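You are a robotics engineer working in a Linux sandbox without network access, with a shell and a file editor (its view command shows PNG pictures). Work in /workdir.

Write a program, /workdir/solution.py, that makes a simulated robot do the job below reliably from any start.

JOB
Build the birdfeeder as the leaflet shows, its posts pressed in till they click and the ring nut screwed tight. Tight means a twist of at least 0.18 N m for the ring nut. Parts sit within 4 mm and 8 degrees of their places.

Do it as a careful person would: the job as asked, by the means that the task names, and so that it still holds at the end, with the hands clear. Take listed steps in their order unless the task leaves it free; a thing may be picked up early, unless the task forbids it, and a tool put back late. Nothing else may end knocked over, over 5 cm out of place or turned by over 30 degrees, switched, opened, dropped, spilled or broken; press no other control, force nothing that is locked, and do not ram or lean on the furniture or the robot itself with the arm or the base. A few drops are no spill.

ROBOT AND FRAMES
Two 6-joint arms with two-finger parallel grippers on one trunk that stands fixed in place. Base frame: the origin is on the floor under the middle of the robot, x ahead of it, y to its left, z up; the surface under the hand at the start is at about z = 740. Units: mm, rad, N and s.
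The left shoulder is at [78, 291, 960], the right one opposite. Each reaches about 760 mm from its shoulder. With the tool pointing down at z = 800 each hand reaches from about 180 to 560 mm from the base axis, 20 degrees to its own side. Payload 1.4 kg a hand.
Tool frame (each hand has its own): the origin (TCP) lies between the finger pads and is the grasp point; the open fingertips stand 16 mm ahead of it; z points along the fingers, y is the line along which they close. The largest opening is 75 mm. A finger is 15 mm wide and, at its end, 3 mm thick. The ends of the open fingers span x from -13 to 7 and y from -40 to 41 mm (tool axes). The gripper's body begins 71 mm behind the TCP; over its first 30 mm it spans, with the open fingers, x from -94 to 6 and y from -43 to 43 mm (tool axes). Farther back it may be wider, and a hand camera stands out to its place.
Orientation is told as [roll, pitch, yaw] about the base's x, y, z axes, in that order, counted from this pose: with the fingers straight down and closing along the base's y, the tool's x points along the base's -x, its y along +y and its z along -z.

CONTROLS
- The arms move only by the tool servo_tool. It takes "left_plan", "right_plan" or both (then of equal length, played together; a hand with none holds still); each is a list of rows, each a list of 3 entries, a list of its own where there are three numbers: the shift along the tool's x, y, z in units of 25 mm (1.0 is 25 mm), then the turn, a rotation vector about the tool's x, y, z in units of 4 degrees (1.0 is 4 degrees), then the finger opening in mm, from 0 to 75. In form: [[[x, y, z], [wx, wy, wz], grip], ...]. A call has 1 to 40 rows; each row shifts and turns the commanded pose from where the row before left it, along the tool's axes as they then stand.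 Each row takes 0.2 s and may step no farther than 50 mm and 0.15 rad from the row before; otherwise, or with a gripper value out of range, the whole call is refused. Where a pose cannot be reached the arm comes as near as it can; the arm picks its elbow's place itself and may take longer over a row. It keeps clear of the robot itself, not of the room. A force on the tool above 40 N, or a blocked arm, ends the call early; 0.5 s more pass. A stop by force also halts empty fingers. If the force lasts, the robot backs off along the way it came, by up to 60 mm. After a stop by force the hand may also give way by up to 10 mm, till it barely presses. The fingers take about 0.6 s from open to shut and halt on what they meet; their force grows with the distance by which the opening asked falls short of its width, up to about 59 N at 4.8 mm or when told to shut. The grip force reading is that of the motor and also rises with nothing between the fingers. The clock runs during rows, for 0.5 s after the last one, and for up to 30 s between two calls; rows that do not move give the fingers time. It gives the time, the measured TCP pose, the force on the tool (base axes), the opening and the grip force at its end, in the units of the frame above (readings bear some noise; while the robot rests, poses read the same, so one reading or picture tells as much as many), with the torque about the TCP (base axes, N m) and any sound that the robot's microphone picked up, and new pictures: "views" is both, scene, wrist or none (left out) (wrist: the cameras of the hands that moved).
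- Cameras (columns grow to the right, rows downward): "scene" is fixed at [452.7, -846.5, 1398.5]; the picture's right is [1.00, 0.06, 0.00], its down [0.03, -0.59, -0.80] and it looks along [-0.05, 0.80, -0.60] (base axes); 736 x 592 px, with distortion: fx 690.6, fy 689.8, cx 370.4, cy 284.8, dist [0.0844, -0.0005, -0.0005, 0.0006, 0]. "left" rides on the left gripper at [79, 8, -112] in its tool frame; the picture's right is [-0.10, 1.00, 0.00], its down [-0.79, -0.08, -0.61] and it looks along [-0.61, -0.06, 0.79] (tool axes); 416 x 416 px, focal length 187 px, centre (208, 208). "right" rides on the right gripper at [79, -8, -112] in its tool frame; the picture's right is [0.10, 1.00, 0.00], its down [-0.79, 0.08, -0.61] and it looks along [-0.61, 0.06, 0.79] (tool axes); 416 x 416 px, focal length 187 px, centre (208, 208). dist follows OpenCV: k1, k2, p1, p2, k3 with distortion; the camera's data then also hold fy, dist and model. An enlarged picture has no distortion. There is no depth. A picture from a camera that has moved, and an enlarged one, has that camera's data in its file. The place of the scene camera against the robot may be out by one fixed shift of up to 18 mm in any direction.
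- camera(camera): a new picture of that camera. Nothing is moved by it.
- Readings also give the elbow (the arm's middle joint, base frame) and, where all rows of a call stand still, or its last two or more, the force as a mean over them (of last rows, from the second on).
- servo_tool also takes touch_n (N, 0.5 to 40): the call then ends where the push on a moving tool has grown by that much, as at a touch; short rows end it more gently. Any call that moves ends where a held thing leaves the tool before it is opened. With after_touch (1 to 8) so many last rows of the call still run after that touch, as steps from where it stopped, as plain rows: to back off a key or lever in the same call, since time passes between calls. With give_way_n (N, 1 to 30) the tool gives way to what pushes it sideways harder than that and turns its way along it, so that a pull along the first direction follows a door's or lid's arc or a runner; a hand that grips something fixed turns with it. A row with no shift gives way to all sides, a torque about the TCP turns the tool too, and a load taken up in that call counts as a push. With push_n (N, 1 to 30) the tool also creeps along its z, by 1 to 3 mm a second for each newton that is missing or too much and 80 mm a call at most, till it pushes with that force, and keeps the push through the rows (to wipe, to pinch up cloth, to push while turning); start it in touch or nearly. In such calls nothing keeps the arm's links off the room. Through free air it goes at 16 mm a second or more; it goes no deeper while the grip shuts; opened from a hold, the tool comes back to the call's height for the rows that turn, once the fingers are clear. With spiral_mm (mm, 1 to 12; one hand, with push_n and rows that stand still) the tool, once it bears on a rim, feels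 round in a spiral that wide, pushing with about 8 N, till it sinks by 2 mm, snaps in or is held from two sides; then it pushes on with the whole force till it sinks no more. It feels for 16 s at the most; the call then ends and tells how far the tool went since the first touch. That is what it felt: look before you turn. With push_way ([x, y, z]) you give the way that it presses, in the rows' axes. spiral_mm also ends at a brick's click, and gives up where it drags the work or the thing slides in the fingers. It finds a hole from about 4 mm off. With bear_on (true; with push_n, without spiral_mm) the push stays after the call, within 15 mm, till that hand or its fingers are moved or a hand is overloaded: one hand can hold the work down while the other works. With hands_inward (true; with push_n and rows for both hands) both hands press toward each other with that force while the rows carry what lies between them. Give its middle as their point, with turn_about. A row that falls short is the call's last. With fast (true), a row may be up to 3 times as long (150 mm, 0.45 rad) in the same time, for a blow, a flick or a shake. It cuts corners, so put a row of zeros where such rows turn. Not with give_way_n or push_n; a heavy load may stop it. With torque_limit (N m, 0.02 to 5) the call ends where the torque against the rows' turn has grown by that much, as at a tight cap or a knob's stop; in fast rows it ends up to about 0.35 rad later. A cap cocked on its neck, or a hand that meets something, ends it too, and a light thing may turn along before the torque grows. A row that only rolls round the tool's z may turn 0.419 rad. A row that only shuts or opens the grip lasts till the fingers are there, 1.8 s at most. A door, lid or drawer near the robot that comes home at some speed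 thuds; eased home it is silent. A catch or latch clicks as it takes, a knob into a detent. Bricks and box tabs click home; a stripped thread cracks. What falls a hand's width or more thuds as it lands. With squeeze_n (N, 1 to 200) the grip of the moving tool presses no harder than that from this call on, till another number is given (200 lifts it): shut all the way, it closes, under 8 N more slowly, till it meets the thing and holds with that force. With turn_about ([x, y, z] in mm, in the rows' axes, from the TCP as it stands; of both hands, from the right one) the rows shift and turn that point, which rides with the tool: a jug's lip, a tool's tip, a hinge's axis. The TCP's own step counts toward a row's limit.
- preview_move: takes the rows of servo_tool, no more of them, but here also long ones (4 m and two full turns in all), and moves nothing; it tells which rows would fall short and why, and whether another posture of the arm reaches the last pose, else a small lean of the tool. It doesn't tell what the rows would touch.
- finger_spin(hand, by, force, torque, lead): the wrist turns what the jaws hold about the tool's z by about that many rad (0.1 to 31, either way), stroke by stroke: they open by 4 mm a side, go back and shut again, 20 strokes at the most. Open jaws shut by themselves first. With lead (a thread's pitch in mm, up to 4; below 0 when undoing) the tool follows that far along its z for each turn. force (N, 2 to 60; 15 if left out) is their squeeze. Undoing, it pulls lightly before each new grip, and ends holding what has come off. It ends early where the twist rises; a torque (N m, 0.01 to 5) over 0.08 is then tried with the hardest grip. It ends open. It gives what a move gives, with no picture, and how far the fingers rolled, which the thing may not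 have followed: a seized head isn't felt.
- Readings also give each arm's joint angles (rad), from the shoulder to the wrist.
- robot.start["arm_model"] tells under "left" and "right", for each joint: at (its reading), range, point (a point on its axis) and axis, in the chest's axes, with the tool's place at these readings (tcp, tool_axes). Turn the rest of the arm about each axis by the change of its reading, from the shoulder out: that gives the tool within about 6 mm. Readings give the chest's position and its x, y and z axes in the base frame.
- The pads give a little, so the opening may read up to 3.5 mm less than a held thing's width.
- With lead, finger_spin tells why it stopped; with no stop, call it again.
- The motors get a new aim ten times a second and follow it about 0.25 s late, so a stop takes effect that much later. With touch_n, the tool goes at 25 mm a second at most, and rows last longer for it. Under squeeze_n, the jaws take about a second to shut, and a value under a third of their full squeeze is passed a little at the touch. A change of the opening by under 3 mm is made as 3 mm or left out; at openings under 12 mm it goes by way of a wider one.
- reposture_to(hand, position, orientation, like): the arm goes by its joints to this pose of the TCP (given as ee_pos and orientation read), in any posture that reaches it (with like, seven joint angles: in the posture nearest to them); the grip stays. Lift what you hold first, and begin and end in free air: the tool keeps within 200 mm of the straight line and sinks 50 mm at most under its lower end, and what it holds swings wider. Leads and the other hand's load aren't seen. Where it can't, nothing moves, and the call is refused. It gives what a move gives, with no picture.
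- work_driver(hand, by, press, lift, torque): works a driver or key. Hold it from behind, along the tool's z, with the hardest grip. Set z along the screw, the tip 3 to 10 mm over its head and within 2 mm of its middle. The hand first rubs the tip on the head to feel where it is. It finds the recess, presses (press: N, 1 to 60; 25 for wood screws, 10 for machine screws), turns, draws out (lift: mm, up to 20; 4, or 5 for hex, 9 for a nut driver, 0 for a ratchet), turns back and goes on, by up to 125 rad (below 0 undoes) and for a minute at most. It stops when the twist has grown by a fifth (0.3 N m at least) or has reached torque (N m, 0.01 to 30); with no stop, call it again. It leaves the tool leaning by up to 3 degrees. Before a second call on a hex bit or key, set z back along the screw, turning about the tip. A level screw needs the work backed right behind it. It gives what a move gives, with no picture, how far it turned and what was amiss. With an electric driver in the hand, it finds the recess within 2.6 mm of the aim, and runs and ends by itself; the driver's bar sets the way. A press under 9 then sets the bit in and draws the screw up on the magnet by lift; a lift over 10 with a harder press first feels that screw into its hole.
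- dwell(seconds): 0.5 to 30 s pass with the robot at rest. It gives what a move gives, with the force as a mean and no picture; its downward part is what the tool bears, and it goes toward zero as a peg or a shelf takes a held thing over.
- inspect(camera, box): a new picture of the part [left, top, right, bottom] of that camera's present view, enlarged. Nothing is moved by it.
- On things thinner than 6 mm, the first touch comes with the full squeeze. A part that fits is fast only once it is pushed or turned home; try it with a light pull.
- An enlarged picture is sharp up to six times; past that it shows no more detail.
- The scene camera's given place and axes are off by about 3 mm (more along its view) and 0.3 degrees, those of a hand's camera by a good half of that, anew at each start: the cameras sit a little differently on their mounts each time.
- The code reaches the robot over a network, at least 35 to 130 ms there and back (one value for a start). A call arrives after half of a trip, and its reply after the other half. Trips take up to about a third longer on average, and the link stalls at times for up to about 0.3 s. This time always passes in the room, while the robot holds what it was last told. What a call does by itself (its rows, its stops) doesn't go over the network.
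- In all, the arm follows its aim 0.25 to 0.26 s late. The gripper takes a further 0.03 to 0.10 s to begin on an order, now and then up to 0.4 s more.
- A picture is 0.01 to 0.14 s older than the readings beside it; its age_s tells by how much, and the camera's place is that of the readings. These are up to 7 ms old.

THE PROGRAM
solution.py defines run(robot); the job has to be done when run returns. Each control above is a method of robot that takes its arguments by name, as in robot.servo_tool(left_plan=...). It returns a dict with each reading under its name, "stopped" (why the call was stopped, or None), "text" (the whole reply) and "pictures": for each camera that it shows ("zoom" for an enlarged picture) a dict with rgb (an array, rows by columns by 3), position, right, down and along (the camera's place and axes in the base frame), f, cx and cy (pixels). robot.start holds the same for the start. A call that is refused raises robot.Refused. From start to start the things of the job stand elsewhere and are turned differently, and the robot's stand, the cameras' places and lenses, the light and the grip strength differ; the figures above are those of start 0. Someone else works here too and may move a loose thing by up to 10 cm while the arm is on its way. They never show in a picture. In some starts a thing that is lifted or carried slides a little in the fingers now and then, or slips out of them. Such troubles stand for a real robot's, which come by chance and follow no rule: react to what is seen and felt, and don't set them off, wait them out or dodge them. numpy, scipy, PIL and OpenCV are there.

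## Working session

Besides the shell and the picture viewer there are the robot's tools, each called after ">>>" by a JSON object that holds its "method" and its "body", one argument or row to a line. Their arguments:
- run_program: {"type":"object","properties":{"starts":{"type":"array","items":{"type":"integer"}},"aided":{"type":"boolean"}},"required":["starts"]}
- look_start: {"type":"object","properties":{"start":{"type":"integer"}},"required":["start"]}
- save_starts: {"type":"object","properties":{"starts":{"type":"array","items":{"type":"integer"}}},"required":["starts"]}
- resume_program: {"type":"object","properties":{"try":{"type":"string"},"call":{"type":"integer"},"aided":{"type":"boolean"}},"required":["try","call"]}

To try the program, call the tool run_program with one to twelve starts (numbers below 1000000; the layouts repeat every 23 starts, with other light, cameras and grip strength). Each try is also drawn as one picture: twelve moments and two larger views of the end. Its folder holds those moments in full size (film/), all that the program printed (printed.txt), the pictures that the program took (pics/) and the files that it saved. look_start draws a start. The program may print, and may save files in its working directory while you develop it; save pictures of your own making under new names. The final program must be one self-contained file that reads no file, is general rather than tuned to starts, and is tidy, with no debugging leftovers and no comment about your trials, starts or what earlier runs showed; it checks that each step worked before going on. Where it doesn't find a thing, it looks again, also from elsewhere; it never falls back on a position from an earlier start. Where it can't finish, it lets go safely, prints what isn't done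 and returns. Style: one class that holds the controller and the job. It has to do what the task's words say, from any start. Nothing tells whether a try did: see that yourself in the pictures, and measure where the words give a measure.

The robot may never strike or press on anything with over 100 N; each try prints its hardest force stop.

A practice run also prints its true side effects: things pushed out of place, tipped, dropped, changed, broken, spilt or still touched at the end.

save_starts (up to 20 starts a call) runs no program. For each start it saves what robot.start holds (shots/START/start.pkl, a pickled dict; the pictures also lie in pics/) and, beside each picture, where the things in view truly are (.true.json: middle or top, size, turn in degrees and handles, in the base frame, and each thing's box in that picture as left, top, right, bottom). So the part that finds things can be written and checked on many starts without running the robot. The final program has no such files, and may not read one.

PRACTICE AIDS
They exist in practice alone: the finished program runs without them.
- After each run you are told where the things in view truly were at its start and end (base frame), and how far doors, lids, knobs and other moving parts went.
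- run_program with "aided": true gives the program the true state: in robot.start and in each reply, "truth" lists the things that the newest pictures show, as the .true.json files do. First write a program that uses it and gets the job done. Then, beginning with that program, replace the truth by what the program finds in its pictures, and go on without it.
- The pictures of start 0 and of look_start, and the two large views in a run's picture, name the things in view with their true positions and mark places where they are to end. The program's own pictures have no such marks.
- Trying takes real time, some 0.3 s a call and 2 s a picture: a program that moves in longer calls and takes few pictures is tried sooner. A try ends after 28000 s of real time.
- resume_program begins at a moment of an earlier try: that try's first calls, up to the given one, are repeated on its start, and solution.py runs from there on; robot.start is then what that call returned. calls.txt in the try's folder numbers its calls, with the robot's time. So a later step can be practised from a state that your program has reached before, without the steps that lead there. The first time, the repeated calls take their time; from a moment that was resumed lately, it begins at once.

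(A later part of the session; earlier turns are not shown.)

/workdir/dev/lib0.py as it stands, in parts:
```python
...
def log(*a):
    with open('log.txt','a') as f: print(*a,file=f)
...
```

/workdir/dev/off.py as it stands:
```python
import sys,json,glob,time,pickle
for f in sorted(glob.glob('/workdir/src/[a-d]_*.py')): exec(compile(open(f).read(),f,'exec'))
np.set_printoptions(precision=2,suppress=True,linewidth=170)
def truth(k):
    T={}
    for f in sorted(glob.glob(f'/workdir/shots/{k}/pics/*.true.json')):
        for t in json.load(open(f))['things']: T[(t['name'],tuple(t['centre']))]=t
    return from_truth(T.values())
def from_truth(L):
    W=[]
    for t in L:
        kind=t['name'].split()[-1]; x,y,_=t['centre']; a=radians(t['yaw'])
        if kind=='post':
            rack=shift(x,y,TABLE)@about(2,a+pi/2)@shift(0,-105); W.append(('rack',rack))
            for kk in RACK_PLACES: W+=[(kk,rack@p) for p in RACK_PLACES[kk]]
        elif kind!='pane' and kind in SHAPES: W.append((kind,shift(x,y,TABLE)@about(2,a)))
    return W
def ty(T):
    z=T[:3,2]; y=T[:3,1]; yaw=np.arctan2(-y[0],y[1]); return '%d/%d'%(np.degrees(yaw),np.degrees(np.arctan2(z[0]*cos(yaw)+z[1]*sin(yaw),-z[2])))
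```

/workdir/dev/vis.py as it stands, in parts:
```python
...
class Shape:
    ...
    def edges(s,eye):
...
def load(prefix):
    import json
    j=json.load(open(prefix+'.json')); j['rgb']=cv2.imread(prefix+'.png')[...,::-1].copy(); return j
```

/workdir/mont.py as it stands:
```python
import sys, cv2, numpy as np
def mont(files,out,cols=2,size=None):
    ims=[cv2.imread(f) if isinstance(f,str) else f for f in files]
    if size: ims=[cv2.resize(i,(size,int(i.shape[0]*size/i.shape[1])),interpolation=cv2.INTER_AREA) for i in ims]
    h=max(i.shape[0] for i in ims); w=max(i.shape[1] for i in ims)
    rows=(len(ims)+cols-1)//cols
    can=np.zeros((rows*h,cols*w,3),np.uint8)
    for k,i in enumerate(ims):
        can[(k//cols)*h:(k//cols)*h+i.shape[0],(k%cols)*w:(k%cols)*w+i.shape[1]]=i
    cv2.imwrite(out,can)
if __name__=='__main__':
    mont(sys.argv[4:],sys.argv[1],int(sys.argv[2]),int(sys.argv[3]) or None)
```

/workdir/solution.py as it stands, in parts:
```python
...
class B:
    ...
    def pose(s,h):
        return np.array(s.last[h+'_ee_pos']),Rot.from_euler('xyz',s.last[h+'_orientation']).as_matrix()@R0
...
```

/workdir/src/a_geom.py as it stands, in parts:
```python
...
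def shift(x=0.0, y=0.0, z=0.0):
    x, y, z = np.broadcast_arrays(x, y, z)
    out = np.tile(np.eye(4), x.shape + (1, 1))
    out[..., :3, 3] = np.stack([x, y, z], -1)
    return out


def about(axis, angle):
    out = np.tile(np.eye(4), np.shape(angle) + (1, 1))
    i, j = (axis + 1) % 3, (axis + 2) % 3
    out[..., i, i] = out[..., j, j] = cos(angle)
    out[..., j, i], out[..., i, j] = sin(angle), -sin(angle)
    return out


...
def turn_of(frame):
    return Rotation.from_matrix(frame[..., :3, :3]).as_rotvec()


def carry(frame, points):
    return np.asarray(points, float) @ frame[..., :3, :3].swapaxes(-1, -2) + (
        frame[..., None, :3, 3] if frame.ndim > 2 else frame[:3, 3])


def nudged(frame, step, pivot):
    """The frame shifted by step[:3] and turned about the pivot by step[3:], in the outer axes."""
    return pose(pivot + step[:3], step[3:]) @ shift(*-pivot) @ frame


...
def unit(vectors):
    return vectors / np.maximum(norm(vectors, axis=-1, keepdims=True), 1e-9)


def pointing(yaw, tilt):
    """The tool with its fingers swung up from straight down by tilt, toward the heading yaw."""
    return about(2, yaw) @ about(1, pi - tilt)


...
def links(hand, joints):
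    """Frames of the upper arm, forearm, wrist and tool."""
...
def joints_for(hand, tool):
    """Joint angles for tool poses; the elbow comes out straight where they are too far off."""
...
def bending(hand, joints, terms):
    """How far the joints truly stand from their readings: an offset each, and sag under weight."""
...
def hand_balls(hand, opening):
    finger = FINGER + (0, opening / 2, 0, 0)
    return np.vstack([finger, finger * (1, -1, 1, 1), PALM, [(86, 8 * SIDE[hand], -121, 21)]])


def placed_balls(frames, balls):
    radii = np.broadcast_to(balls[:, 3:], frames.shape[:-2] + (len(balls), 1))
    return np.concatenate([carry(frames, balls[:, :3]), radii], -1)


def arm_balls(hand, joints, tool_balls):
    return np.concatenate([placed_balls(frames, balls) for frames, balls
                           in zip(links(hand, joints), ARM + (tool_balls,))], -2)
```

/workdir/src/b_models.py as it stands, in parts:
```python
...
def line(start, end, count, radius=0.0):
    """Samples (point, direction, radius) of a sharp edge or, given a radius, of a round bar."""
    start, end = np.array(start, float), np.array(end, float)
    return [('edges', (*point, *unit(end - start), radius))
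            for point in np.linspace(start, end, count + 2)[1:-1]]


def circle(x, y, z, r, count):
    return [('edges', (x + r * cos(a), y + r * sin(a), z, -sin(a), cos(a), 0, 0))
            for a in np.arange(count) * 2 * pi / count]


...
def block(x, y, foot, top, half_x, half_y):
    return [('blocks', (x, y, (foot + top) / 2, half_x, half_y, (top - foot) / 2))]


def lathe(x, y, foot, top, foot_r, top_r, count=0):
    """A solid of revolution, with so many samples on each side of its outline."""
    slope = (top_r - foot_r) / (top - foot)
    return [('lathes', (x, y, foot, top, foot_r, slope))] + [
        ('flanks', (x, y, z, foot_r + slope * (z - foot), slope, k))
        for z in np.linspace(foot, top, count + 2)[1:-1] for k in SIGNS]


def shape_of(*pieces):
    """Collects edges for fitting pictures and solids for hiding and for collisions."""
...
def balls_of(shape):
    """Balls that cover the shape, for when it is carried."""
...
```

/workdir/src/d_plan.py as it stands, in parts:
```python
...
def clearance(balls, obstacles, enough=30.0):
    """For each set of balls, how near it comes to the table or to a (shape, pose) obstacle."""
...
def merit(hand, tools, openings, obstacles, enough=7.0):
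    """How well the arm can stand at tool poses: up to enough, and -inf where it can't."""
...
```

```bash
cd /workdir/src; cat > c_vision.py <<'E'
# ---------------------------------------------------------------- pictures

def view_of(picture, camera, balls):
    """A picture with its gradients, the camera's pose, and the hand's balls that may hide things."""
    smooth = cv2.GaussianBlur(picture['rgb'].astype(np.float32), (0, 0), 0.8)
    return Record(rgb=picture['rgb'], f=picture['f'], centre=np.array([picture['cx'], picture['cy']]) - 0.5,
                  camera=camera, balls=balls, dx=cv2.Scharr(smooth, -1, 1, 0) / 32,
                  dy=cv2.Scharr(smooth, -1, 0, 1) / 32)


def pixels(view, points):
    local = carry(inv(view.camera), points)
    return local[..., :2] / np.maximum(local[..., 2:], 1e-3) * view.f + view.centre


def at_height(view, spots, height):
    rays = np.c_[(np.atleast_2d(spots) - view.centre) / view.f, np.ones(np.size(spots) // 2)] @ view.camera[:3, :3].T
    return view.camera[:3, 3] + rays * (height - view.camera[2, 3]) / np.minimum(rays[:, 2:], -1e-3)


def outline(shape, eye):
    """Points and directions of the shape's edges and contours, as seen from eye."""
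    points, along, radius = shape.edges[:, :3], shape.edges[:, 3:6], shape.edges[:, 6:]
    out = radius * unit(np.cross(along, points - eye))
    bars = radius[:, 0] > 0
    x, y, z, r, slope, side = shape.flanks.T
    ratio = (r + slope * (eye[2] - z)) / np.maximum(np.hypot(eye[0] - x, eye[1] - y), 1e-6)
    angle = np.arctan2(eye[1] - y, eye[0] - x) + side * np.arccos(np.clip(ratio, -1, 1))
    rim = np.c_[x + r * cos(angle), y + r * sin(angle), z]
    up = unit(np.c_[slope * cos(angle), slope * sin(angle), np.ones(len(z))]) * (np.abs(ratio) < 1)[:, None]
    return np.vstack([points + out, (points - out)[bars], rim]), np.vstack([along, along[bars], up])


def hidden(shape, eye, points, grow=-0.15):
    """Which points the shape's solids hide from eye."""
    rays = points - eye
    rays[np.abs(rays) < 1e-9] = 1e-9
    middle, half = shape.blocks[:, None, :3], shape.blocks[:, None, 3:] + grow
    a, b = (middle - half - eye) / rays, (middle + half - eye) / rays
    enter, leave = np.minimum(a, b).max(2), np.maximum(a, b).min(2)
    out = ((enter < leave) & (enter < 1) & (leave > 0)).any(0)
    for x, y, foot, top, r, slope in shape.lathes:
        a, b = (foot - grow - eye[2]) / rays[:, 2], (top + grow - eye[2]) / rays[:, 2]
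        enter, leave = np.maximum(np.minimum(a, b), 0), np.minimum(np.maximum(a, b), 1)
        off, r, growth = eye[:2] - (x, y), r + grow + slope * (eye[2] - foot), slope * rays[:, 2]
        a, b = (rays[:, :2] ** 2).sum(1) - growth ** 2, rays[:, :2] @ off - r * growth
        t = np.array([enter, leave, np.clip(-b / np.where(np.abs(a) < 1e-9, 1e-9, a), enter, leave)])
        out |= (enter < leave) & (((a * t + 2 * b) * t).min(0) + off @ off < r * r)
    return out


def in_sight(view, points, obstacles):
    eye = view.camera[:3, 3]
    spots = pixels(view, points)
    seen = (spots > 3).all(1) & (spots < np.array(view.rgb.shape[1::-1]) - 4).all(1)
    seen &= (points - eye) @ view.camera[:3, 2] > 20
    rays, centres = unit(points - eye), view.balls[:, :3] - eye
    reach = np.minimum(rays @ centres.T, norm(points - eye, axis=1)[:, None])
    seen &= ((centres ** 2).sum(1) - reach * (2 * rays @ centres.T - reach) > (view.balls[:, 3] + 0.7) ** 2).all(1)
    for shape, where in obstacles:
        back = inv(where)
        seen[seen] = ~hidden(shape, carry(back, eye), carry(back, points[seen]), 0.3)
    return seen


def samples(view, shape, where, obstacles=()):
    """The shape's visible edge points: in its own frame, in the picture, and their normals there."""
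    eye = carry(inv(where), view.camera[:3, 3])
    points, along = outline(shape, eye)
    seen = ~hidden(shape, eye, points) & (norm(np.cross(along, unit(points - eye)), axis=1) > 0.2)
    seen[seen] = in_sight(view, carry(where, points[seen]), obstacles)
    points, along = points[seen], along[seen]
    spots = pixels(view, carry(where, points))
    along = unit(pixels(view, carry(where, points + 0.1 * along)) - spots)
    return points, spots, along[:, ::-1] * (-1, 1)


def edge_strength(view, spots, normals, taps=(0,)):
    """The colour gradient across edges, at several spots for each normal."""
    maps = [(spots + tap * normals[:, None, ::-1] * (1, -1)).astype(np.float32) for tap in taps]
    dx, dy = (sum(cv2.remap(d, m, None, cv2.INTER_LINEAR) for m in maps) for d in (view.dx, view.dy))
    nx, ny = normals.T.astype(np.float32)[:, :, None, None]
    return np.maximum(norm(dx * nx + dy * ny, axis=2) - norm(dx * ny - dy * nx, axis=2), 0) / len(taps)


def nearest_edges(view, spots, normals, reach):
    """How far along its normal each spot has an edge, and a weight for it."""
    steps = np.arange(-reach - 1, reach + 1.01, 0.5)
    g = edge_strength(view, spots[:, None] + steps[:, None] * normals[:, None], normals, (-1.5, 0, 1.5))
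    middle = g[:, 2:-2]
    peak = (middle >= g[:, 1:-3]) & (middle > g[:, 3:-1]) & (middle >= g[:, :-4]) & (middle >= g[:, 4:])
    score = peak * middle / (middle + 8) * np.exp(-(steps[2:-2] / reach) ** 2)
    k, rows = score.argmax(1) + 2, np.arange(len(spots))
    a, b, c = g[rows, k - 2], g[rows, k], g[rows, k + 2]
    offset = steps[k] + np.clip(0.5 * (a - c) / np.minimum(a - 2 * b + c, -1e-6), -0.5, 0.5)
    return offset, (score.max(1) > 0) * b * b / (b * b + 16)


def best_slide(view, spots, normals, reach):
    """The shift in the picture that lays the spots on edges best, and how well."""
    pick = np.linspace(0, len(spots) - 1, min(len(spots), 150)).astype(int)
    steps = np.linspace(-reach, reach, 2 * int(min(reach / 1.5, 20)) + 1)
    grid = np.stack(np.meshgrid(steps, steps), -1).reshape(-1, 2)
    g = edge_strength(view, spots[pick, None] + grid, normals[pick])
    score = (g / (g + 6)).mean(0) * np.exp(-0.15 * (grid ** 2).sum(1) / reach ** 2)
    return grid[score.argmax()], score.max()


def fit(views, shape, start, spread, obstacles=(), search=0, reaches=(6, 4, 3, 2, 2, 1.5)):
    """Fits the shape's pose to the edges in the views.

    spread is how far it is expected to lie from start: mm along and degrees about the outer
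    axes, or a full information matrix. The result's quality is the share of edge points found.
    """
    prior = spread if np.ndim(spread) == 2 else np.diag(np.r_[spread[:3], radians(spread[3:])] ** -2.0)
    where, first = start, carry(start, shape.middle)
    for reach in reaches:
        found = []
        for view in views:
            points, spots, normals = samples(view, shape, where, obstacles)
            if len(points) > 5:
                spots = spots + (best_slide(view, spots, normals, search)[0] if search else 0)
                offset, weight = nearest_edges(view, spots, normals, reach)
                found.append((view, points, spots + offset[:, None] * normals, normals, weight))
        if not found:
            return Record(pose=start, quality=0.0, count=0, information=prior)
        for scale in (0.6 * reach + search, 0.45 * reach, 0.3 * reach, 0.3 * reach):
            pivot = carry(where, shape.middle)
            information, good = prior.copy(), []
            pull = -prior @ np.r_[pivot - first, turn_of(where @ inv(start))]
            for view, points, targets, normals, weight in found:
                world = carry(where, points)
                local = carry(inv(view.camera), world)
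                flat = local[:, :2] / local[:, 2:]
                miss = ((targets - flat * view.f - view.centre) * normals).sum(1)
                slope = np.c_[normals, -(normals * flat).sum(1)] * view.f / local[:, 2:] @ view.camera[:3, :3].T
                slope = np.c_[slope, np.cross(world - pivot, slope)]
                trust = weight / (1 + (miss / scale) ** 2) ** 2
                information += slope.T @ (slope * trust[:, None])
                pull += slope.T @ (trust * miss)
                good += list((np.abs(miss) < 1.2) & (weight > 0.2))
            where = nudged(where, np.linalg.solve(information, pull), pivot)
        search = 0
    return Record(pose=where, quality=np.mean(good), count=sum(good), information=information)


E
cat >> /workdir/dev/off.py <<'E'
def draw(v,items,scale=2,obstacles=()):
    im=cv2.resize(v.rgb[...,::-1],None,fx=scale,fy=scale,interpolation=cv2.INTER_CUBIC)
    for sh,T in items:
        P,uv,n=samples(v,sh,T,obstacles)
        if not len(P): continue
        d,w=nearest_edges(v,uv,n,2)
        for p,dd,ww in zip((uv+0.5)*scale-0.5,d,w):
            cv2.circle(im,tuple(np.round(p*16).astype(int).tolist()),18,(255,255,0) if abs(dd)<1.2 and ww>0.2 else (255,0,255),-1,cv2.LINE_AA,4)
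    return im
def campose(p):
    T=np.eye(4); T[:3,:3]=Rotation.from_matrix(np.array([p['right'],p['down'],p['along']],float).T).as_matrix(); T[:3,3]=p['position']; return T
def toolpose(r,h):
    T=np.eye(4); T[:3,:3]=Rotation.from_euler('xyz',r[h+'_orientation']).as_matrix(); T[:3,3]=r[h+'_ee_pos']; return T@about(1,pi)
sys.path.insert(0,'/workdir'); from mont import mont
NOB=np.zeros((0,4))
E
cat > /tmp/f3.py <<'E'
exec(open('/workdir/dev/off.py').read())
L=pickle.load(open('/workdir/runs/009_start11/log.pkl','rb'))
ims=[]
for i in (10,14,16):
    e=L[i]; w=e['last']['left_width']; M=inv(toolpose(e['last'],'left'))@campose(e['pic']); v=view_of(e['pic'],M,NOB); print(w,v.f,M[:3])
    P=[]
    for k in SIGNS:
        y=k*w/2
        P+=[line((7,y,16),(7,y,-45),25),line((7,y+k*2.6,16),(7,y+k*8.5,-11),12),line((7,y+k*8.5,-11),(7,y+k*24,-49),12),line((-6,y,16),(-43,y,-27),20),line((7,y,16),(-6,y,16),5),line((7,y,16),(7,y+k*2.6,16),1)]
    im=draw(v,[(shape_of(*P,block(0,0,500,501,1,1)),np.eye(4))]); ims.append((255*(im/255)**0.55).astype(np.uint8)[:700])
mont(ims,'/tmp/m.png',3,660)
E
python3 /tmp/f3.py
```

```text
75.0 556.9 [[  -0.1    -0.79   -0.61   78.96]
 [   1.     -0.08   -0.06    6.59]
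 [   0.     -0.61    0.79 -111.96]]
30.1 556.9 [[  -0.1    -0.79   -0.61   79.06]
 [   1.     -0.08   -0.06    6.59]
 [   0.     -0.61    0.79 -112.06]]
17.9 556.9 [[  -0.1    -0.79   -0.61   79.06]
 [   1.     -0.08   -0.06    6.59]
 [   0.     -0.61    0.79 -112.06]]
```

View /tmp/m.png

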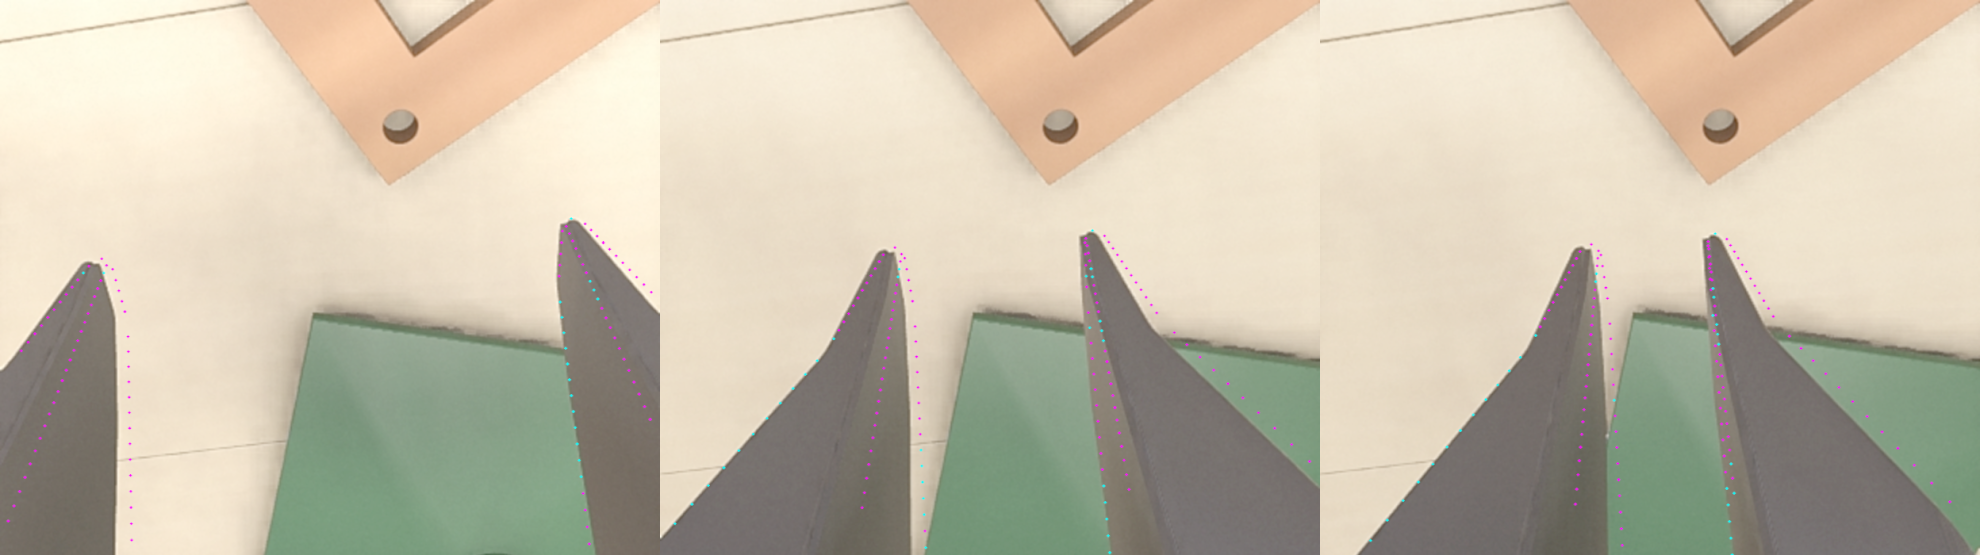

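```bash
cd /workdir/src; cat >> d_plan.py <<'E'
def route(hand, start, goal, tool_balls, obstacles, random):
    """Corner points of a way through the joints' space that keeps clear of things, or None."""
    def room(joints):
        return clearance(arm_balls(hand, joints, tool_balls), obstacles, 16)

    ends = np.array([start, goal])
    at_ends = room(ends)

    def clear(joints):
        away = norm((joints[:, None] - ends) * LEVERS, axis=2)
        return room(joints) >= np.minimum((at_ends - 1 + 0.12 * away).min(1), 15)

    def passable(a, b):
        return clear(np.linspace(a, b, int(norm((b - a) * LEVERS) / 9) + 2)).all()

    if passable(start, goal):
        return ends
    tools = links(hand, ends)[3]
    nodes = [ends] + [joints_for(hand, away) for step in (25, 60, 110, 170)
                      for away in (shift(z=step) @ tools, tools @ shift(z=-step))]
    for spread in (60, 100, 150):
        between = start + np.outer(random.uniform(-0.2, 1.2, 120).clip(0, 1), goal - start)
        nodes.append(between + random.normal(size=(120, 6)) * spread / np.maximum(LEVERS, 300) - (0, 0.2, 0.1, 0, 0, 0))
        points = np.vstack(nodes)[2:].clip(LOW + 0.09, HIGH - 0.09)
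        points = np.vstack([ends, points[clear(points)]])
        cost = norm((points[:, None] - points) * LEVERS, axis=2) + 20
        proven = set()
        for _ in range(250):
            before = dijkstra(cost, indices=1, return_predecessors=True)[1]
            way = [0]
            while way[-1] > 1 or way == [0]:
                way.append(before[way[-1]])
            if way[-1] < 0:
                break
            for edge in zip(way, way[1:]):
                if edge not in proven and not passable(*points[list(edge)]):
                    cost[edge] = cost[edge[::-1]] = 0
                    break
                proven.add(edge)
            else:
                return points[way]
    return None


E
cat > e_class.py <<'E'
# ---------------------------------------------------------------- the job

class Trouble(Exception):
    """A step did not work out."""


class Builder:
    """Moves the arms, keeps track of the parts and builds the feeder."""

    def __init__(self, robot):
        self.robot, self.reading = robot, robot.start
        self.random = np.random.default_rng(0)
        self.things, self.base, self.sightings = [], None, []
        self.fixtures = [(SHAPES['chest'], np.eye(4))]
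        self.arms = {}
        for hand in SIDE:
            picture, aim = robot.start['pictures'][hand], self.read_pose(hand)
            axes = Rotation.from_matrix(np.array([picture[key] for key in ('right', 'down', 'along')]).T)
            self.arms[hand] = Record(aim=aim, opening=75.0, terms=np.zeros(9), load=None,
                                     mount=inv(aim) @ pose(picture['position'], axes.as_rotvec()))

    # ------------------------------------------------------------ where the hands are

    def read_pose(self, hand):
        turn = Rotation.from_euler('xyz', self.reading[hand + '_orientation'])
        return pose(self.reading[hand + '_ee_pos'], turn.as_rotvec()) @ about(1, pi)

    def joints(self, hand):
        read = joints_for(hand, self.read_pose(hand))
        return read + bending(hand, read, self.arms[hand].terms)

    def tool(self, hand):
        return links(hand, self.joints(hand))[3]

    def aims_for(self, hand, joints):
        """The poses to command so that the joints truly come to these angles."""
        terms = self.arms[hand].terms
        return links(hand, joints - bending(hand, joints - bending(hand, joints, terms), terms))[3]

    def width(self, hand):
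        return self.reading[hand + '_width']

    def obstacles(self, hand=None, without=None):
        """All that stands about, as (shape, pose); for a hand, the other arm too."""
        loads = [arm.load for arm in self.arms.values()] + [without]
        out = self.fixtures + [(SHAPES[thing.kind], thing.pose) for thing in self.things
                               if not any(thing is load for load in loads)]
        if hand:
            coarse = np.array([(-20, 0, -10, 40), (-44, 0, -70, 65), (-44, 0, -150, 40), (60, 0, -121, 45)], float)
            balls = arm_balls(OTHER[hand], self.joints(OTHER[hand]), coarse)
            out.append((shape_of(*(lathe(x, y, z - r, z + r, r, r) for x, y, z, r in balls)), np.eye(4)))
        return out

    # ------------------------------------------------------------ moving

    def play(self, hand, aims, **options):
        """Sends the hand through commanded poses, a row each. Returns why it was stopped, if it was."""
        arm = self.arms[hand]
        for first in range(0, len(aims), 40):
            rows = []
            for aim in aims[first:first + 40]:
                step = inv(arm.aim) @ aim
                rows.append([list(step[:3, 3] / 25), list(turn_of(step) / radians(4)), float(arm.opening)])
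                arm.aim = aim
            self.reading = self.robot.servo_tool(**{hand + '_plan': rows}, **options)
            if self.reading['stopped']:
                arm.aim = self.read_pose(hand)
                return self.reading['stopped']
        return None

    def glide(self, hand, aim, pace=20.0, rests=0, **options):
        """Moves the commanded pose straight to aim, by at most pace mm a row."""
        start = self.arms[hand].aim
        step = gap(start, aim)
        count = int(max(norm(step[:3]) / pace, norm(step[3:]) / 0.1)) + 1
        aims = [nudged(start, step * k / count, start[:3, 3]) for k in range(1, count + 1)]
        return self.play(hand, aims + [aim] * rests, **options)

    def reach(self, hand, tool, pace=20.0, **options):
        """Moves the hand straight to a true pose."""
        return self.glide(hand, self.aims_for(hand, joints_for(hand, tool)), pace, **options)

    def travel(self, hand, tool):
        """Takes the hand and its load to a true pose, round whatever is in the way."""
        arm = self.arms[hand]
        balls = hand_balls(hand, max(self.width(hand), arm.opening))
        if arm.load:
            balls = np.vstack([balls, placed_balls(inv(arm.load.grip), balls_of(SHAPES[arm.load.kind]))])
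        corners = route(hand, self.joints(hand), joints_for(hand, tool), balls, self.obstacles(hand), self.random)
        if corners is None:
            raise Trouble('there is no free way for the %s hand' % hand)
        fine = np.vstack([np.linspace(a, b, 200) for a, b in zip(corners, corners[1:])])
        aims = self.aims_for(hand, fine)
        steps = inv(aims[:-1]) @ aims[1:]
        effort = np.r_[0, np.cumsum(np.maximum(norm(steps[:, :3, 3], axis=1) / 36, norm(turn_of(steps), axis=1) / 0.125))]
        to_corner = np.abs(effort[:, None] - np.r_[effort[::200], effort[-1]]).min(1)
        rows = np.r_[0, np.cumsum(np.diff(effort) / np.minimum(0.25 + 0.75 * to_corner[1:], 1))]
        picks = np.searchsorted(rows, np.linspace(0, rows[-1], int(rows[-1]) + 2)[1:]).clip(0, len(aims) - 1)
        slack = gap(arm.aim, aims[0])
        if norm(slack[:3]) > 5 or norm(slack[3:]) > 0.03:
            self.glide(hand, aims[0])
        if self.play(hand, aims[picks]):
            raise Trouble('the %s arm was stopped on its way' % hand)

    def set_fingers(self, hand, opening, squeeze=200):
        self.arms[hand].opening = opening
        self.play(hand, [self.arms[hand].aim], squeeze_n=squeeze)

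    def park(self, hand):
        self.travel(hand, shift(250, 440 * SIDE[hand], 1030) @ pointing(0.5 * SIDE[hand], 0.3))

    # ------------------------------------------------------------ looking

    def look(self, hand, points=None, border=12.0):
        """A picture from the hand's camera, enlarged round the points if any are given."""
        camera = self.tool(hand) @ self.arms[hand].mount
        if points is None:
            picture = self.robot.camera(camera=hand)['pictures'][hand]
        else:
            whole = self.robot.start['pictures'][hand]
            size = len(whole['rgb'])
            spots = pixels(Record(camera=camera, f=whole['f'], centre=(whole['cx'], whole['cy'])), points).clip(0, size)
            half = np.clip(np.ptp(spots, axis=0).max() / 2 + border, size / 12, size / 2)
            middle = ((spots.min(0) + spots.max(0)) / 2).clip(half, size - half)
            box = np.r_[middle - half, middle + half].clip(0, size)
            picture = self.robot.inspect(camera=hand, box=[float(side) for side in box])['pictures']['zoom']
        view = view_of(picture, camera, placed_balls(self.tool(hand), hand_balls(hand, self.width(hand))))
        view.hand, view.read = hand, joints_for(hand, self.read_pose(hand))
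        return view

    def gazes(self, hand, point, distances, headings, tilts, least=15.0):
        """Free poses from which the hand's camera has the point above the fingertips."""
        azimuth = np.arctan2(point[1] - 300 * SIDE[hand], point[0] - 60)
        heading, tilt, far = np.array(list(product(radians(headings), radians(tilts), distances))).T
        seen = self.arms[hand].mount[:3, 3] + np.outer(far, (-0.24, 0, 0.97))
        tools = shift(*point) @ pointing(azimuth + heading, tilt) @ shift(*-seen.T)
        value = merit(hand, tools, 75, self.obstacles(hand), least + 4)
        return tools[value > least]
E
cat > /workdir/dev/tail.py <<'E'

# ================= dev =================
import pickle, time, os, traceback
np.set_printoptions(precision=2,suppress=True,linewidth=170)
def log(*a):
    with open('log.txt','a') as f: print(*a,file=f)
def draw(v,items,scale=1,obstacles=()):
    im=cv2.resize(v.rgb[...,::-1],None,fx=scale,fy=scale,interpolation=cv2.INTER_CUBIC)
    for sh,T in items:
        P,uv,n=samples(v,sh,T,obstacles)
        if not len(P): continue
        d,w=nearest_edges(v,uv,n,2)
        for p,dd,ww in zip((uv+0.5)*scale-0.5,d,w):
            cv2.circle(im,tuple(np.round(p*16).astype(int).tolist()),14,(255,255,0) if abs(dd)<1.2 and ww>0.2 else (255,0,255),-1,cv2.LINE_AA,4)
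    return im
def ty(T):
    z=T[:3,2]; y=T[:3,1]; yaw=np.arctan2(-y[0],y[1]); return '%d/%d/%d'%(np.degrees(yaw),np.degrees(np.arctan2(z[0]*cos(yaw)+z[1]*sin(yaw),-z[2])),np.degrees(np.arcsin(y[2])))
def g6(a,b): 
    g=gap(a,b); return np.r_[g[:3],np.degrees(g[3:])]
def from_truth(L):
    W=[]
    for t in L:
        kind=t['name'].split()[-1]; x,y,_=t['centre']; a=radians(t['yaw'])
        if kind=='post':
            rack=shift(x,y,TABLE)@about(2,a+pi/2)@shift(0,-105); W.append(('rack',rack))
            for kk in RACK_PLACES: W+=[(kk,rack@p) for p in RACK_PLACES[kk]]
        elif kind!='pane' and kind in SHAPES: W.append((kind,shift(x,y,TABLE)@about(2,a)))
    return W
class Proxy:
    def __init__(s,robot,n=0): s._r=robot; s.n=n; s.start=robot.start; s.Refused=robot.Refused; s.truth=robot.start.get('truth')
    def __getattr__(s,name):
        f=getattr(s._r,name)
        def call(**k):
            s.n+=1; r=f(**k)
            if r.get('truth'): s.truth=r['truth']
            return r
        return call
E
cat > /workdir/dev/x_collect.py <<'E'
def run(robot):
    b=Builder(Proxy(robot)); V=[]
    def keep(v,tag):
        V.append(dict(tag=tag,png=cv2.imencode('.png',v.rgb)[1],f=v.f,centre=v.centre,camera=v.camera,hand=v.hand,read=v.read,width=b.width(v.hand),mount=b.arms[v.hand].mount))
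    W=from_truth(robot.start['truth'])
    b.things=[Record(kind=k,pose=p) for k,p in W]; base=[p for k,p in W if k=='base'][0]
    try:
      for h in SIDE: b.park(h)
      for h in SIDE:
        s=SIDE[h]
        for k,(x,y,z,a,t) in enumerate([(270,440,1010,.2,.1),(430,440,1040,.1,.45),(400,150,1040,-.2,.45),(270,150,1010,-.2,.1)]):
            b.travel(h,shift(x,s*y,z)@pointing(s*a,t)); log(h,b.reading['t'],g6(b.arms[h].aim,b.read_pose(h)))
            keep(b.look(h),'survey')
            for box in ([0,0,208,208],[208,0,416,208]):
                v=view_of(b.robot.inspect(camera=h,box=box)['pictures']['zoom'],b.tool(h)@b.arms[h].mount,np.zeros((0,4))); v.hand=h; v.read=joints_for(h,b.read_pose(h)); keep(v,'half')
            if k==0:
                for w in (30,75):
                    b.set_fingers(h,w); keep(b.look(h,carry(b.tool(h),[(7,-45,16),(7,45,16),(7,0,-30)]),5),'fingers')
        T=b.gazes(h,carry(base,(0,0,20)),(250,300,360),range(-60,61,20),range(-10,60,15)); Q=joints_for(h,T)*[1,1,1,1,1,.5]
        pick=[0]
        while len(pick)<9: pick.append(norm(Q[:,None]-Q[pick],axis=2).min(1).argmax())
        pick=pick[1:]; log(len(T))
        while pick:
            i=min(pick,key=lambda i:norm((joints_for(h,T[i])-b.joints(h))*LEVERS)); pick.remove(i)
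            b.travel(h,T[i]); log(h,b.reading['t'],ty(T[i]),g6(b.arms[h].aim,b.read_pose(h)))
            keep(b.look(h,carry(base,[(i*115,j*115,12) for i,j in CORNERS])),'base')
        b.park(h)
    except Exception: log(traceback.format_exc()); print('EXC')
    pickle.dump(dict(V=V,W=W,truth=robot.start['truth']),open('data.pkl','wb'))
E
cat > /workdir/build.sh <<'E'
#!/bin/bash
# build.sh [experiment]  -> solution.py
cd /workdir
if [ -z "$1" ]; then cat src/[a-z]_*.py > solution.py; else cat src/[a-z]_*.py dev/tail.py dev/x_$1.py > solution.py; fi
python3 -m py_compile solution.py && wc -l solution.py
E
chmod +x /workdir/build.sh; /workdir/build.sh collect
```

```text
873 solution.py
```

>>> {"method": "run_program", "body": {
  "starts": [0],
  "aided": true
}}

```text
start 0: the program ran to its end; ended at 78 s after 76 calls; force stops 0; side effects: none; picture: runs/010_start0/film.png
truly, at the start (base frame, mm): birdfeeder base middle [435.0, 100.0, 851.0], turned -90.0 degrees; seed cone middle [310.0, 356.0, 761.0], turned 91.0 degrees; amber pane middle [468.0, -137.0, 798.0], turned -91.0 degrees; bird perch middle [251.0, -178.0, 761.0], turned -146.0 degrees; amber pane middle [467.0, -261.0, 798.0], turned -91.0 degrees; bird perch middle [589.0, 35.0, 761.0], turned -104.0 degrees; amber pane middle [416.0, -137.0, 798.0], turned -91.0 degrees; bird perch middle [252.0, 0.0, 761.0], turned -43.0 degrees; amber pane middle [415.0, -261.0, 798.0], turned -91.0 degrees; bird perch middle [654.0, -365.0, 761.0], turned -112.0 degrees; jelly cup middle [609.0, 178.0, 753.0], turned 144.0 degrees; jelly cup middle [259.0, 202.0, 753.0], turned -123.0 degrees; top frame middle [291.0, 491.0, 746.0], turned -169.0 degrees; birdfeeder roof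 middle [606.0, 424.0, 773.0], turned -77.0 degrees; roof washer middle [252.0, 98.0, 742.0], turned 177.0 degrees; corner post middle [526.0, -95.0, 812.0], turned -91.0 degrees
truly, at the end (base frame, mm): birdfeeder base middle [452.0, 157.0, 851.0], turned -90.0 degrees; seed cone middle [310.0, 356.0, 761.0], turned 91.0 degrees; amber pane middle [468.0, -137.0, 798.0], turned -91.0 degrees; bird perch middle [251.0, -178.0, 761.0], turned -146.0 degrees; amber pane middle [467.0, -261.0, 798.0], turned -91.0 degrees; bird perch middle [589.0, 35.0, 761.0], turned -104.0 degrees; amber pane middle [416.0, -137.0, 798.0], turned -91.0 degrees; bird perch middle [252.0, 0.0, 761.0], turned -43.0 degrees; amber pane middle [415.0, -261.0, 798.0], turned -91.0 degrees; bird perch middle [654.0, -365.0, 761.0], turned -112.0 degrees; jelly cup middle [609.0, 178.0, 753.0], turned 144.0 degrees; jelly cup middle [259.0, 202.0, 753.0], turned -123.0 degrees; top frame middle [291.0, 491.0, 746.0], turned -169.0 degrees; birdfeeder roof middle [606.0, 424.0, 773.0], turned -77.0 degrees; roof washer middle [252.0, 98.0, 742.0], turned 177.0 degrees; corner post middle [526.0, -95.0, 812.0], turned -91.0 degrees
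```

```bash
cd /workdir; cat runs/010_start0/log.txt; cat > /tmp/f4.py <<'E'
exec(open('/workdir/dev/off.py').read())
D=pickle.load(open(sys.argv[1]+'/data.pkl','rb'))
ims=[cv2.imdecode(v['png'],1)[...,::-1].copy() for v in D['V'] if v['tag'] in('survey','base')]
mont(ims,'/tmp/m.png',6,300)
E
python3 /tmp/f4.py runs/010_start0; head -12 runs/010_start0/calls.txt | cut -c1-200
```

```text
left 6.5 [ 0.1  -0.2   0.2  -0.19 -0.21  0.21]
left 11.5 [-2.2   2.1  -0.2   0.06  0.41 -0.07]
left 14.8 [-0.7   0.6  -0.5  -0.07  0.19 -0.11]
left 17.1 [ 1.8   0.8   1.6   0.17 -0.33  0.02]
57
left 20.0 -48/20/0 [-2.27 -0.2   0.31  0.14  0.27  0.48]
left 21.7 -48/35/0 [-1.64  0.01  0.43  0.04  0.29  0.56]
left 24.1 -8/35/0 [-0.58 -0.6  -1.48  0.11  0.09 -0.57]
left 26.1 -28/50/0 [-1.34  1.32 -1.38  0.11  0.05  0.49]
left 28.7 -68/49/0 [0.05 0.48 0.04 0.19 0.08 0.46]
left 30.5 -88/50/0 [ 0.42 -0.46  1.04 -0.19 -0.01  0.47]
left 36.2 31/5/0 [ 0.73 -0.1   3.91 -0.38 -0.36 -0.17]
left 38.8 31/50/0 [-0.35 -0.02 -1.78  0.11  0.52 -0.09]
right 44.7 [ 0.8  -0.2   0.8   0.08 -0.19 -0.05]
right 49.8 [-2.8  -1.3   0.8  -0.17  0.42  0.02]
right 53.1 [-0.2  -0.9  -0.7   0.14  0.61  0.3 ]
right 55.4 [ 0.5  -0.6   0.5  -0.33 -0.36  0.3 ]
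43
right 58.0 26/35/0 [-0.76 -0.81  1.64 -0.09  0.07  0.45]
right 60.0 26/50/0 [-1.77  0.83  1.31  0.2   0.34  0.13]
right 62.4 66/35/0 [ 0.56 -0.44  1.5   0.09 -0.24 -0.29]
right 64.4 86/50/0 [ 0.61 -1.07  0.15 -0.4  -0.31 -0.32]
right 66.2 66/50/0 [-1.03 -0.03 -0.55  0.1   0.48  0.41]
right 68.0 46/50/0 [-1.93  0.01 -1.35 -0.19  0.44  0.35]
right 70.2 66/20/0 [-0.66  0.64  1.08  0.07 -0.56 -0.1 ]
right 73.0 106/50/0 [-0.1  -0.73 -0.95 -0.36  0.08 -0.23]
1 2.8 s servo_tool
2 4.8 s servo_tool
3 6.5 s servo_tool
4 6.6 s camera
5 6.7 s inspect
6 6.9 s inspect
7 8.1 s servo_tool
8 8.2 s inspect
9 9.3 s servo_tool
10 9.4 s inspect
11 11.5 s servo_tool
12 11.6 s camera
```

View /tmp/m.png

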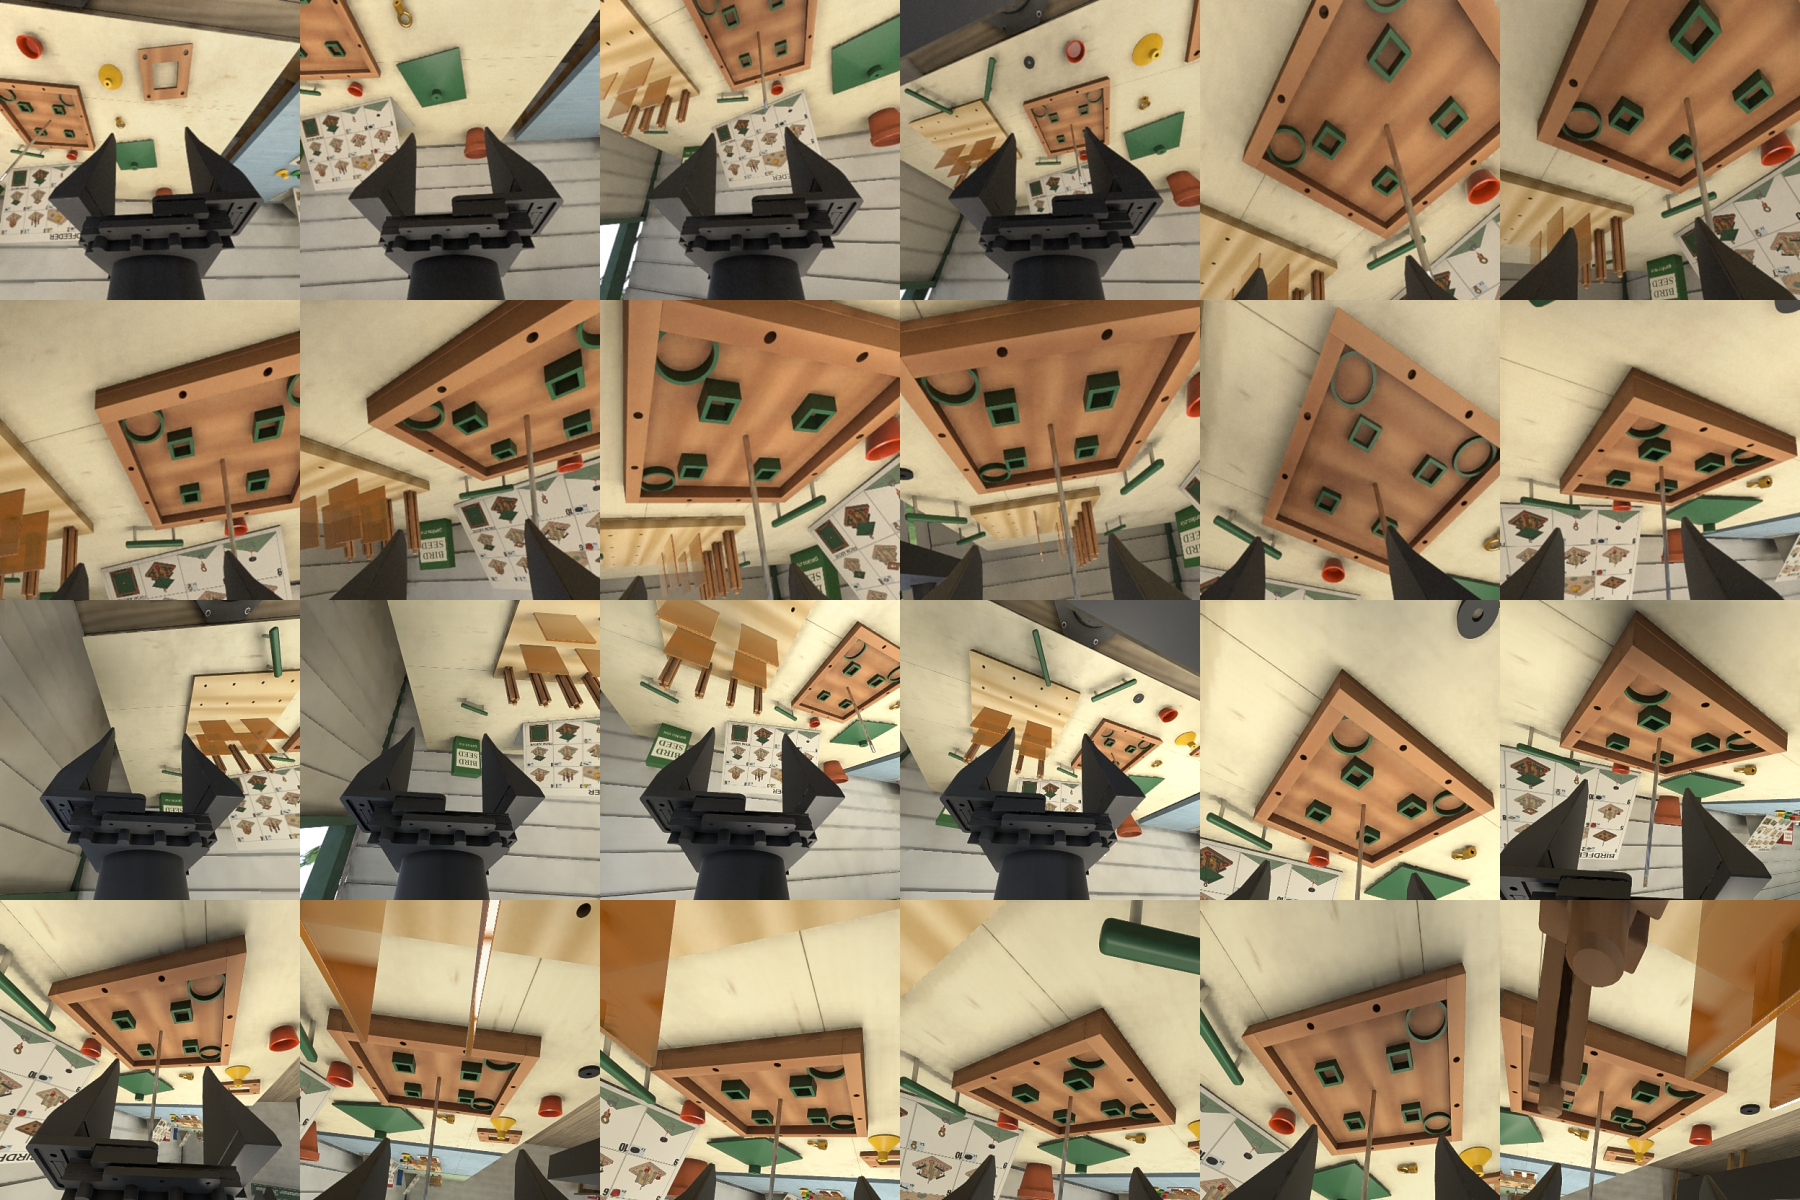

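>>> {"method": "save_starts", "body": {
  "starts": [23,24,25,26,27,28,29,30,31,32,33,34,46,47,48,49,50,51,52,53]
}}

```text
shots/23: start.pkl, pics/000_scene.true.json, pics/000_right.true.json, pics/000_left.true.json
shots/24: start.pkl, pics/000_scene.true.json, pics/000_right.true.json, pics/000_left.true.json
shots/25: start.pkl, pics/000_scene.true.json, pics/000_right.true.json, pics/000_left.true.json
shots/26: start.pkl, pics/000_scene.true.json, pics/000_right.true.json, pics/000_left.true.json
shots/27: start.pkl, pics/000_scene.true.json, pics/000_right.true.json, pics/000_left.true.json
shots/28: start.pkl, pics/000_scene.true.json, pics/000_right.true.json, pics/000_left.true.json
shots/29: start.pkl, pics/000_scene.true.json, pics/000_right.true.json, pics/000_left.true.json
shots/30: start.pkl, pics/000_scene.true.json, pics/000_right.true.json, pics/000_left.true.json
shots/31: start.pkl, pics/000_scene.true.json, pics/000_right.true.json, pics/000_left.true.json
shots/32: start.pkl, pics/000_scene.true.json, pics/000_right.true.json, pics/000_left.true.json
shots/33: start.pkl, pics/000_scene.true.json, pics/000_right.true.json, pics/000_left.true.json
shots/34: start.pkl, pics/000_scene.true.json, pics/000_right.true.json, pics/000_left.true.json
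shots/46: start.pkl, pics/000_scene.true.json, pics/000_right.true.json, pics/000_left.true.json
shots/47: start.pkl, pics/000_scene.true.json, pics/000_right.true.json, pics/000_left.true.json
shots/48: start.pkl, pics/000_scene.true.json, pics/000_right.true.json, pics/000_left.true.json
shots/49: start.pkl, pics/000_scene.true.json, pics/000_right.true.json, pics/000_left.true.json
shots/50: start.pkl, pics/000_scene.true.json, pics/000_right.true.json, pics/000_left.true.json
shots/51: start.pkl, pics/000_scene.true.json, pics/000_right.true.json, pics/000_left.true.json
shots/52: start.pkl, pics/000_scene.true.json, pics/000_right.true.json, pics/000_left.true.json
shots/53: start.pkl, pics/000_scene.true.json, pics/000_right.true.json, pics/000_left.true.json
```

```bash
cd /workdir; ls shots | wc -l; python3 mont.py /tmp/m.png 8 240 $(for k in 0 1 2 3 4 5 6 7 8 9 10 11 23 24 25 26 27 28 29 30; do ls shots/$k/pics/*left.png shots/$k/pics/*right.png; done)
```

```text
32
```

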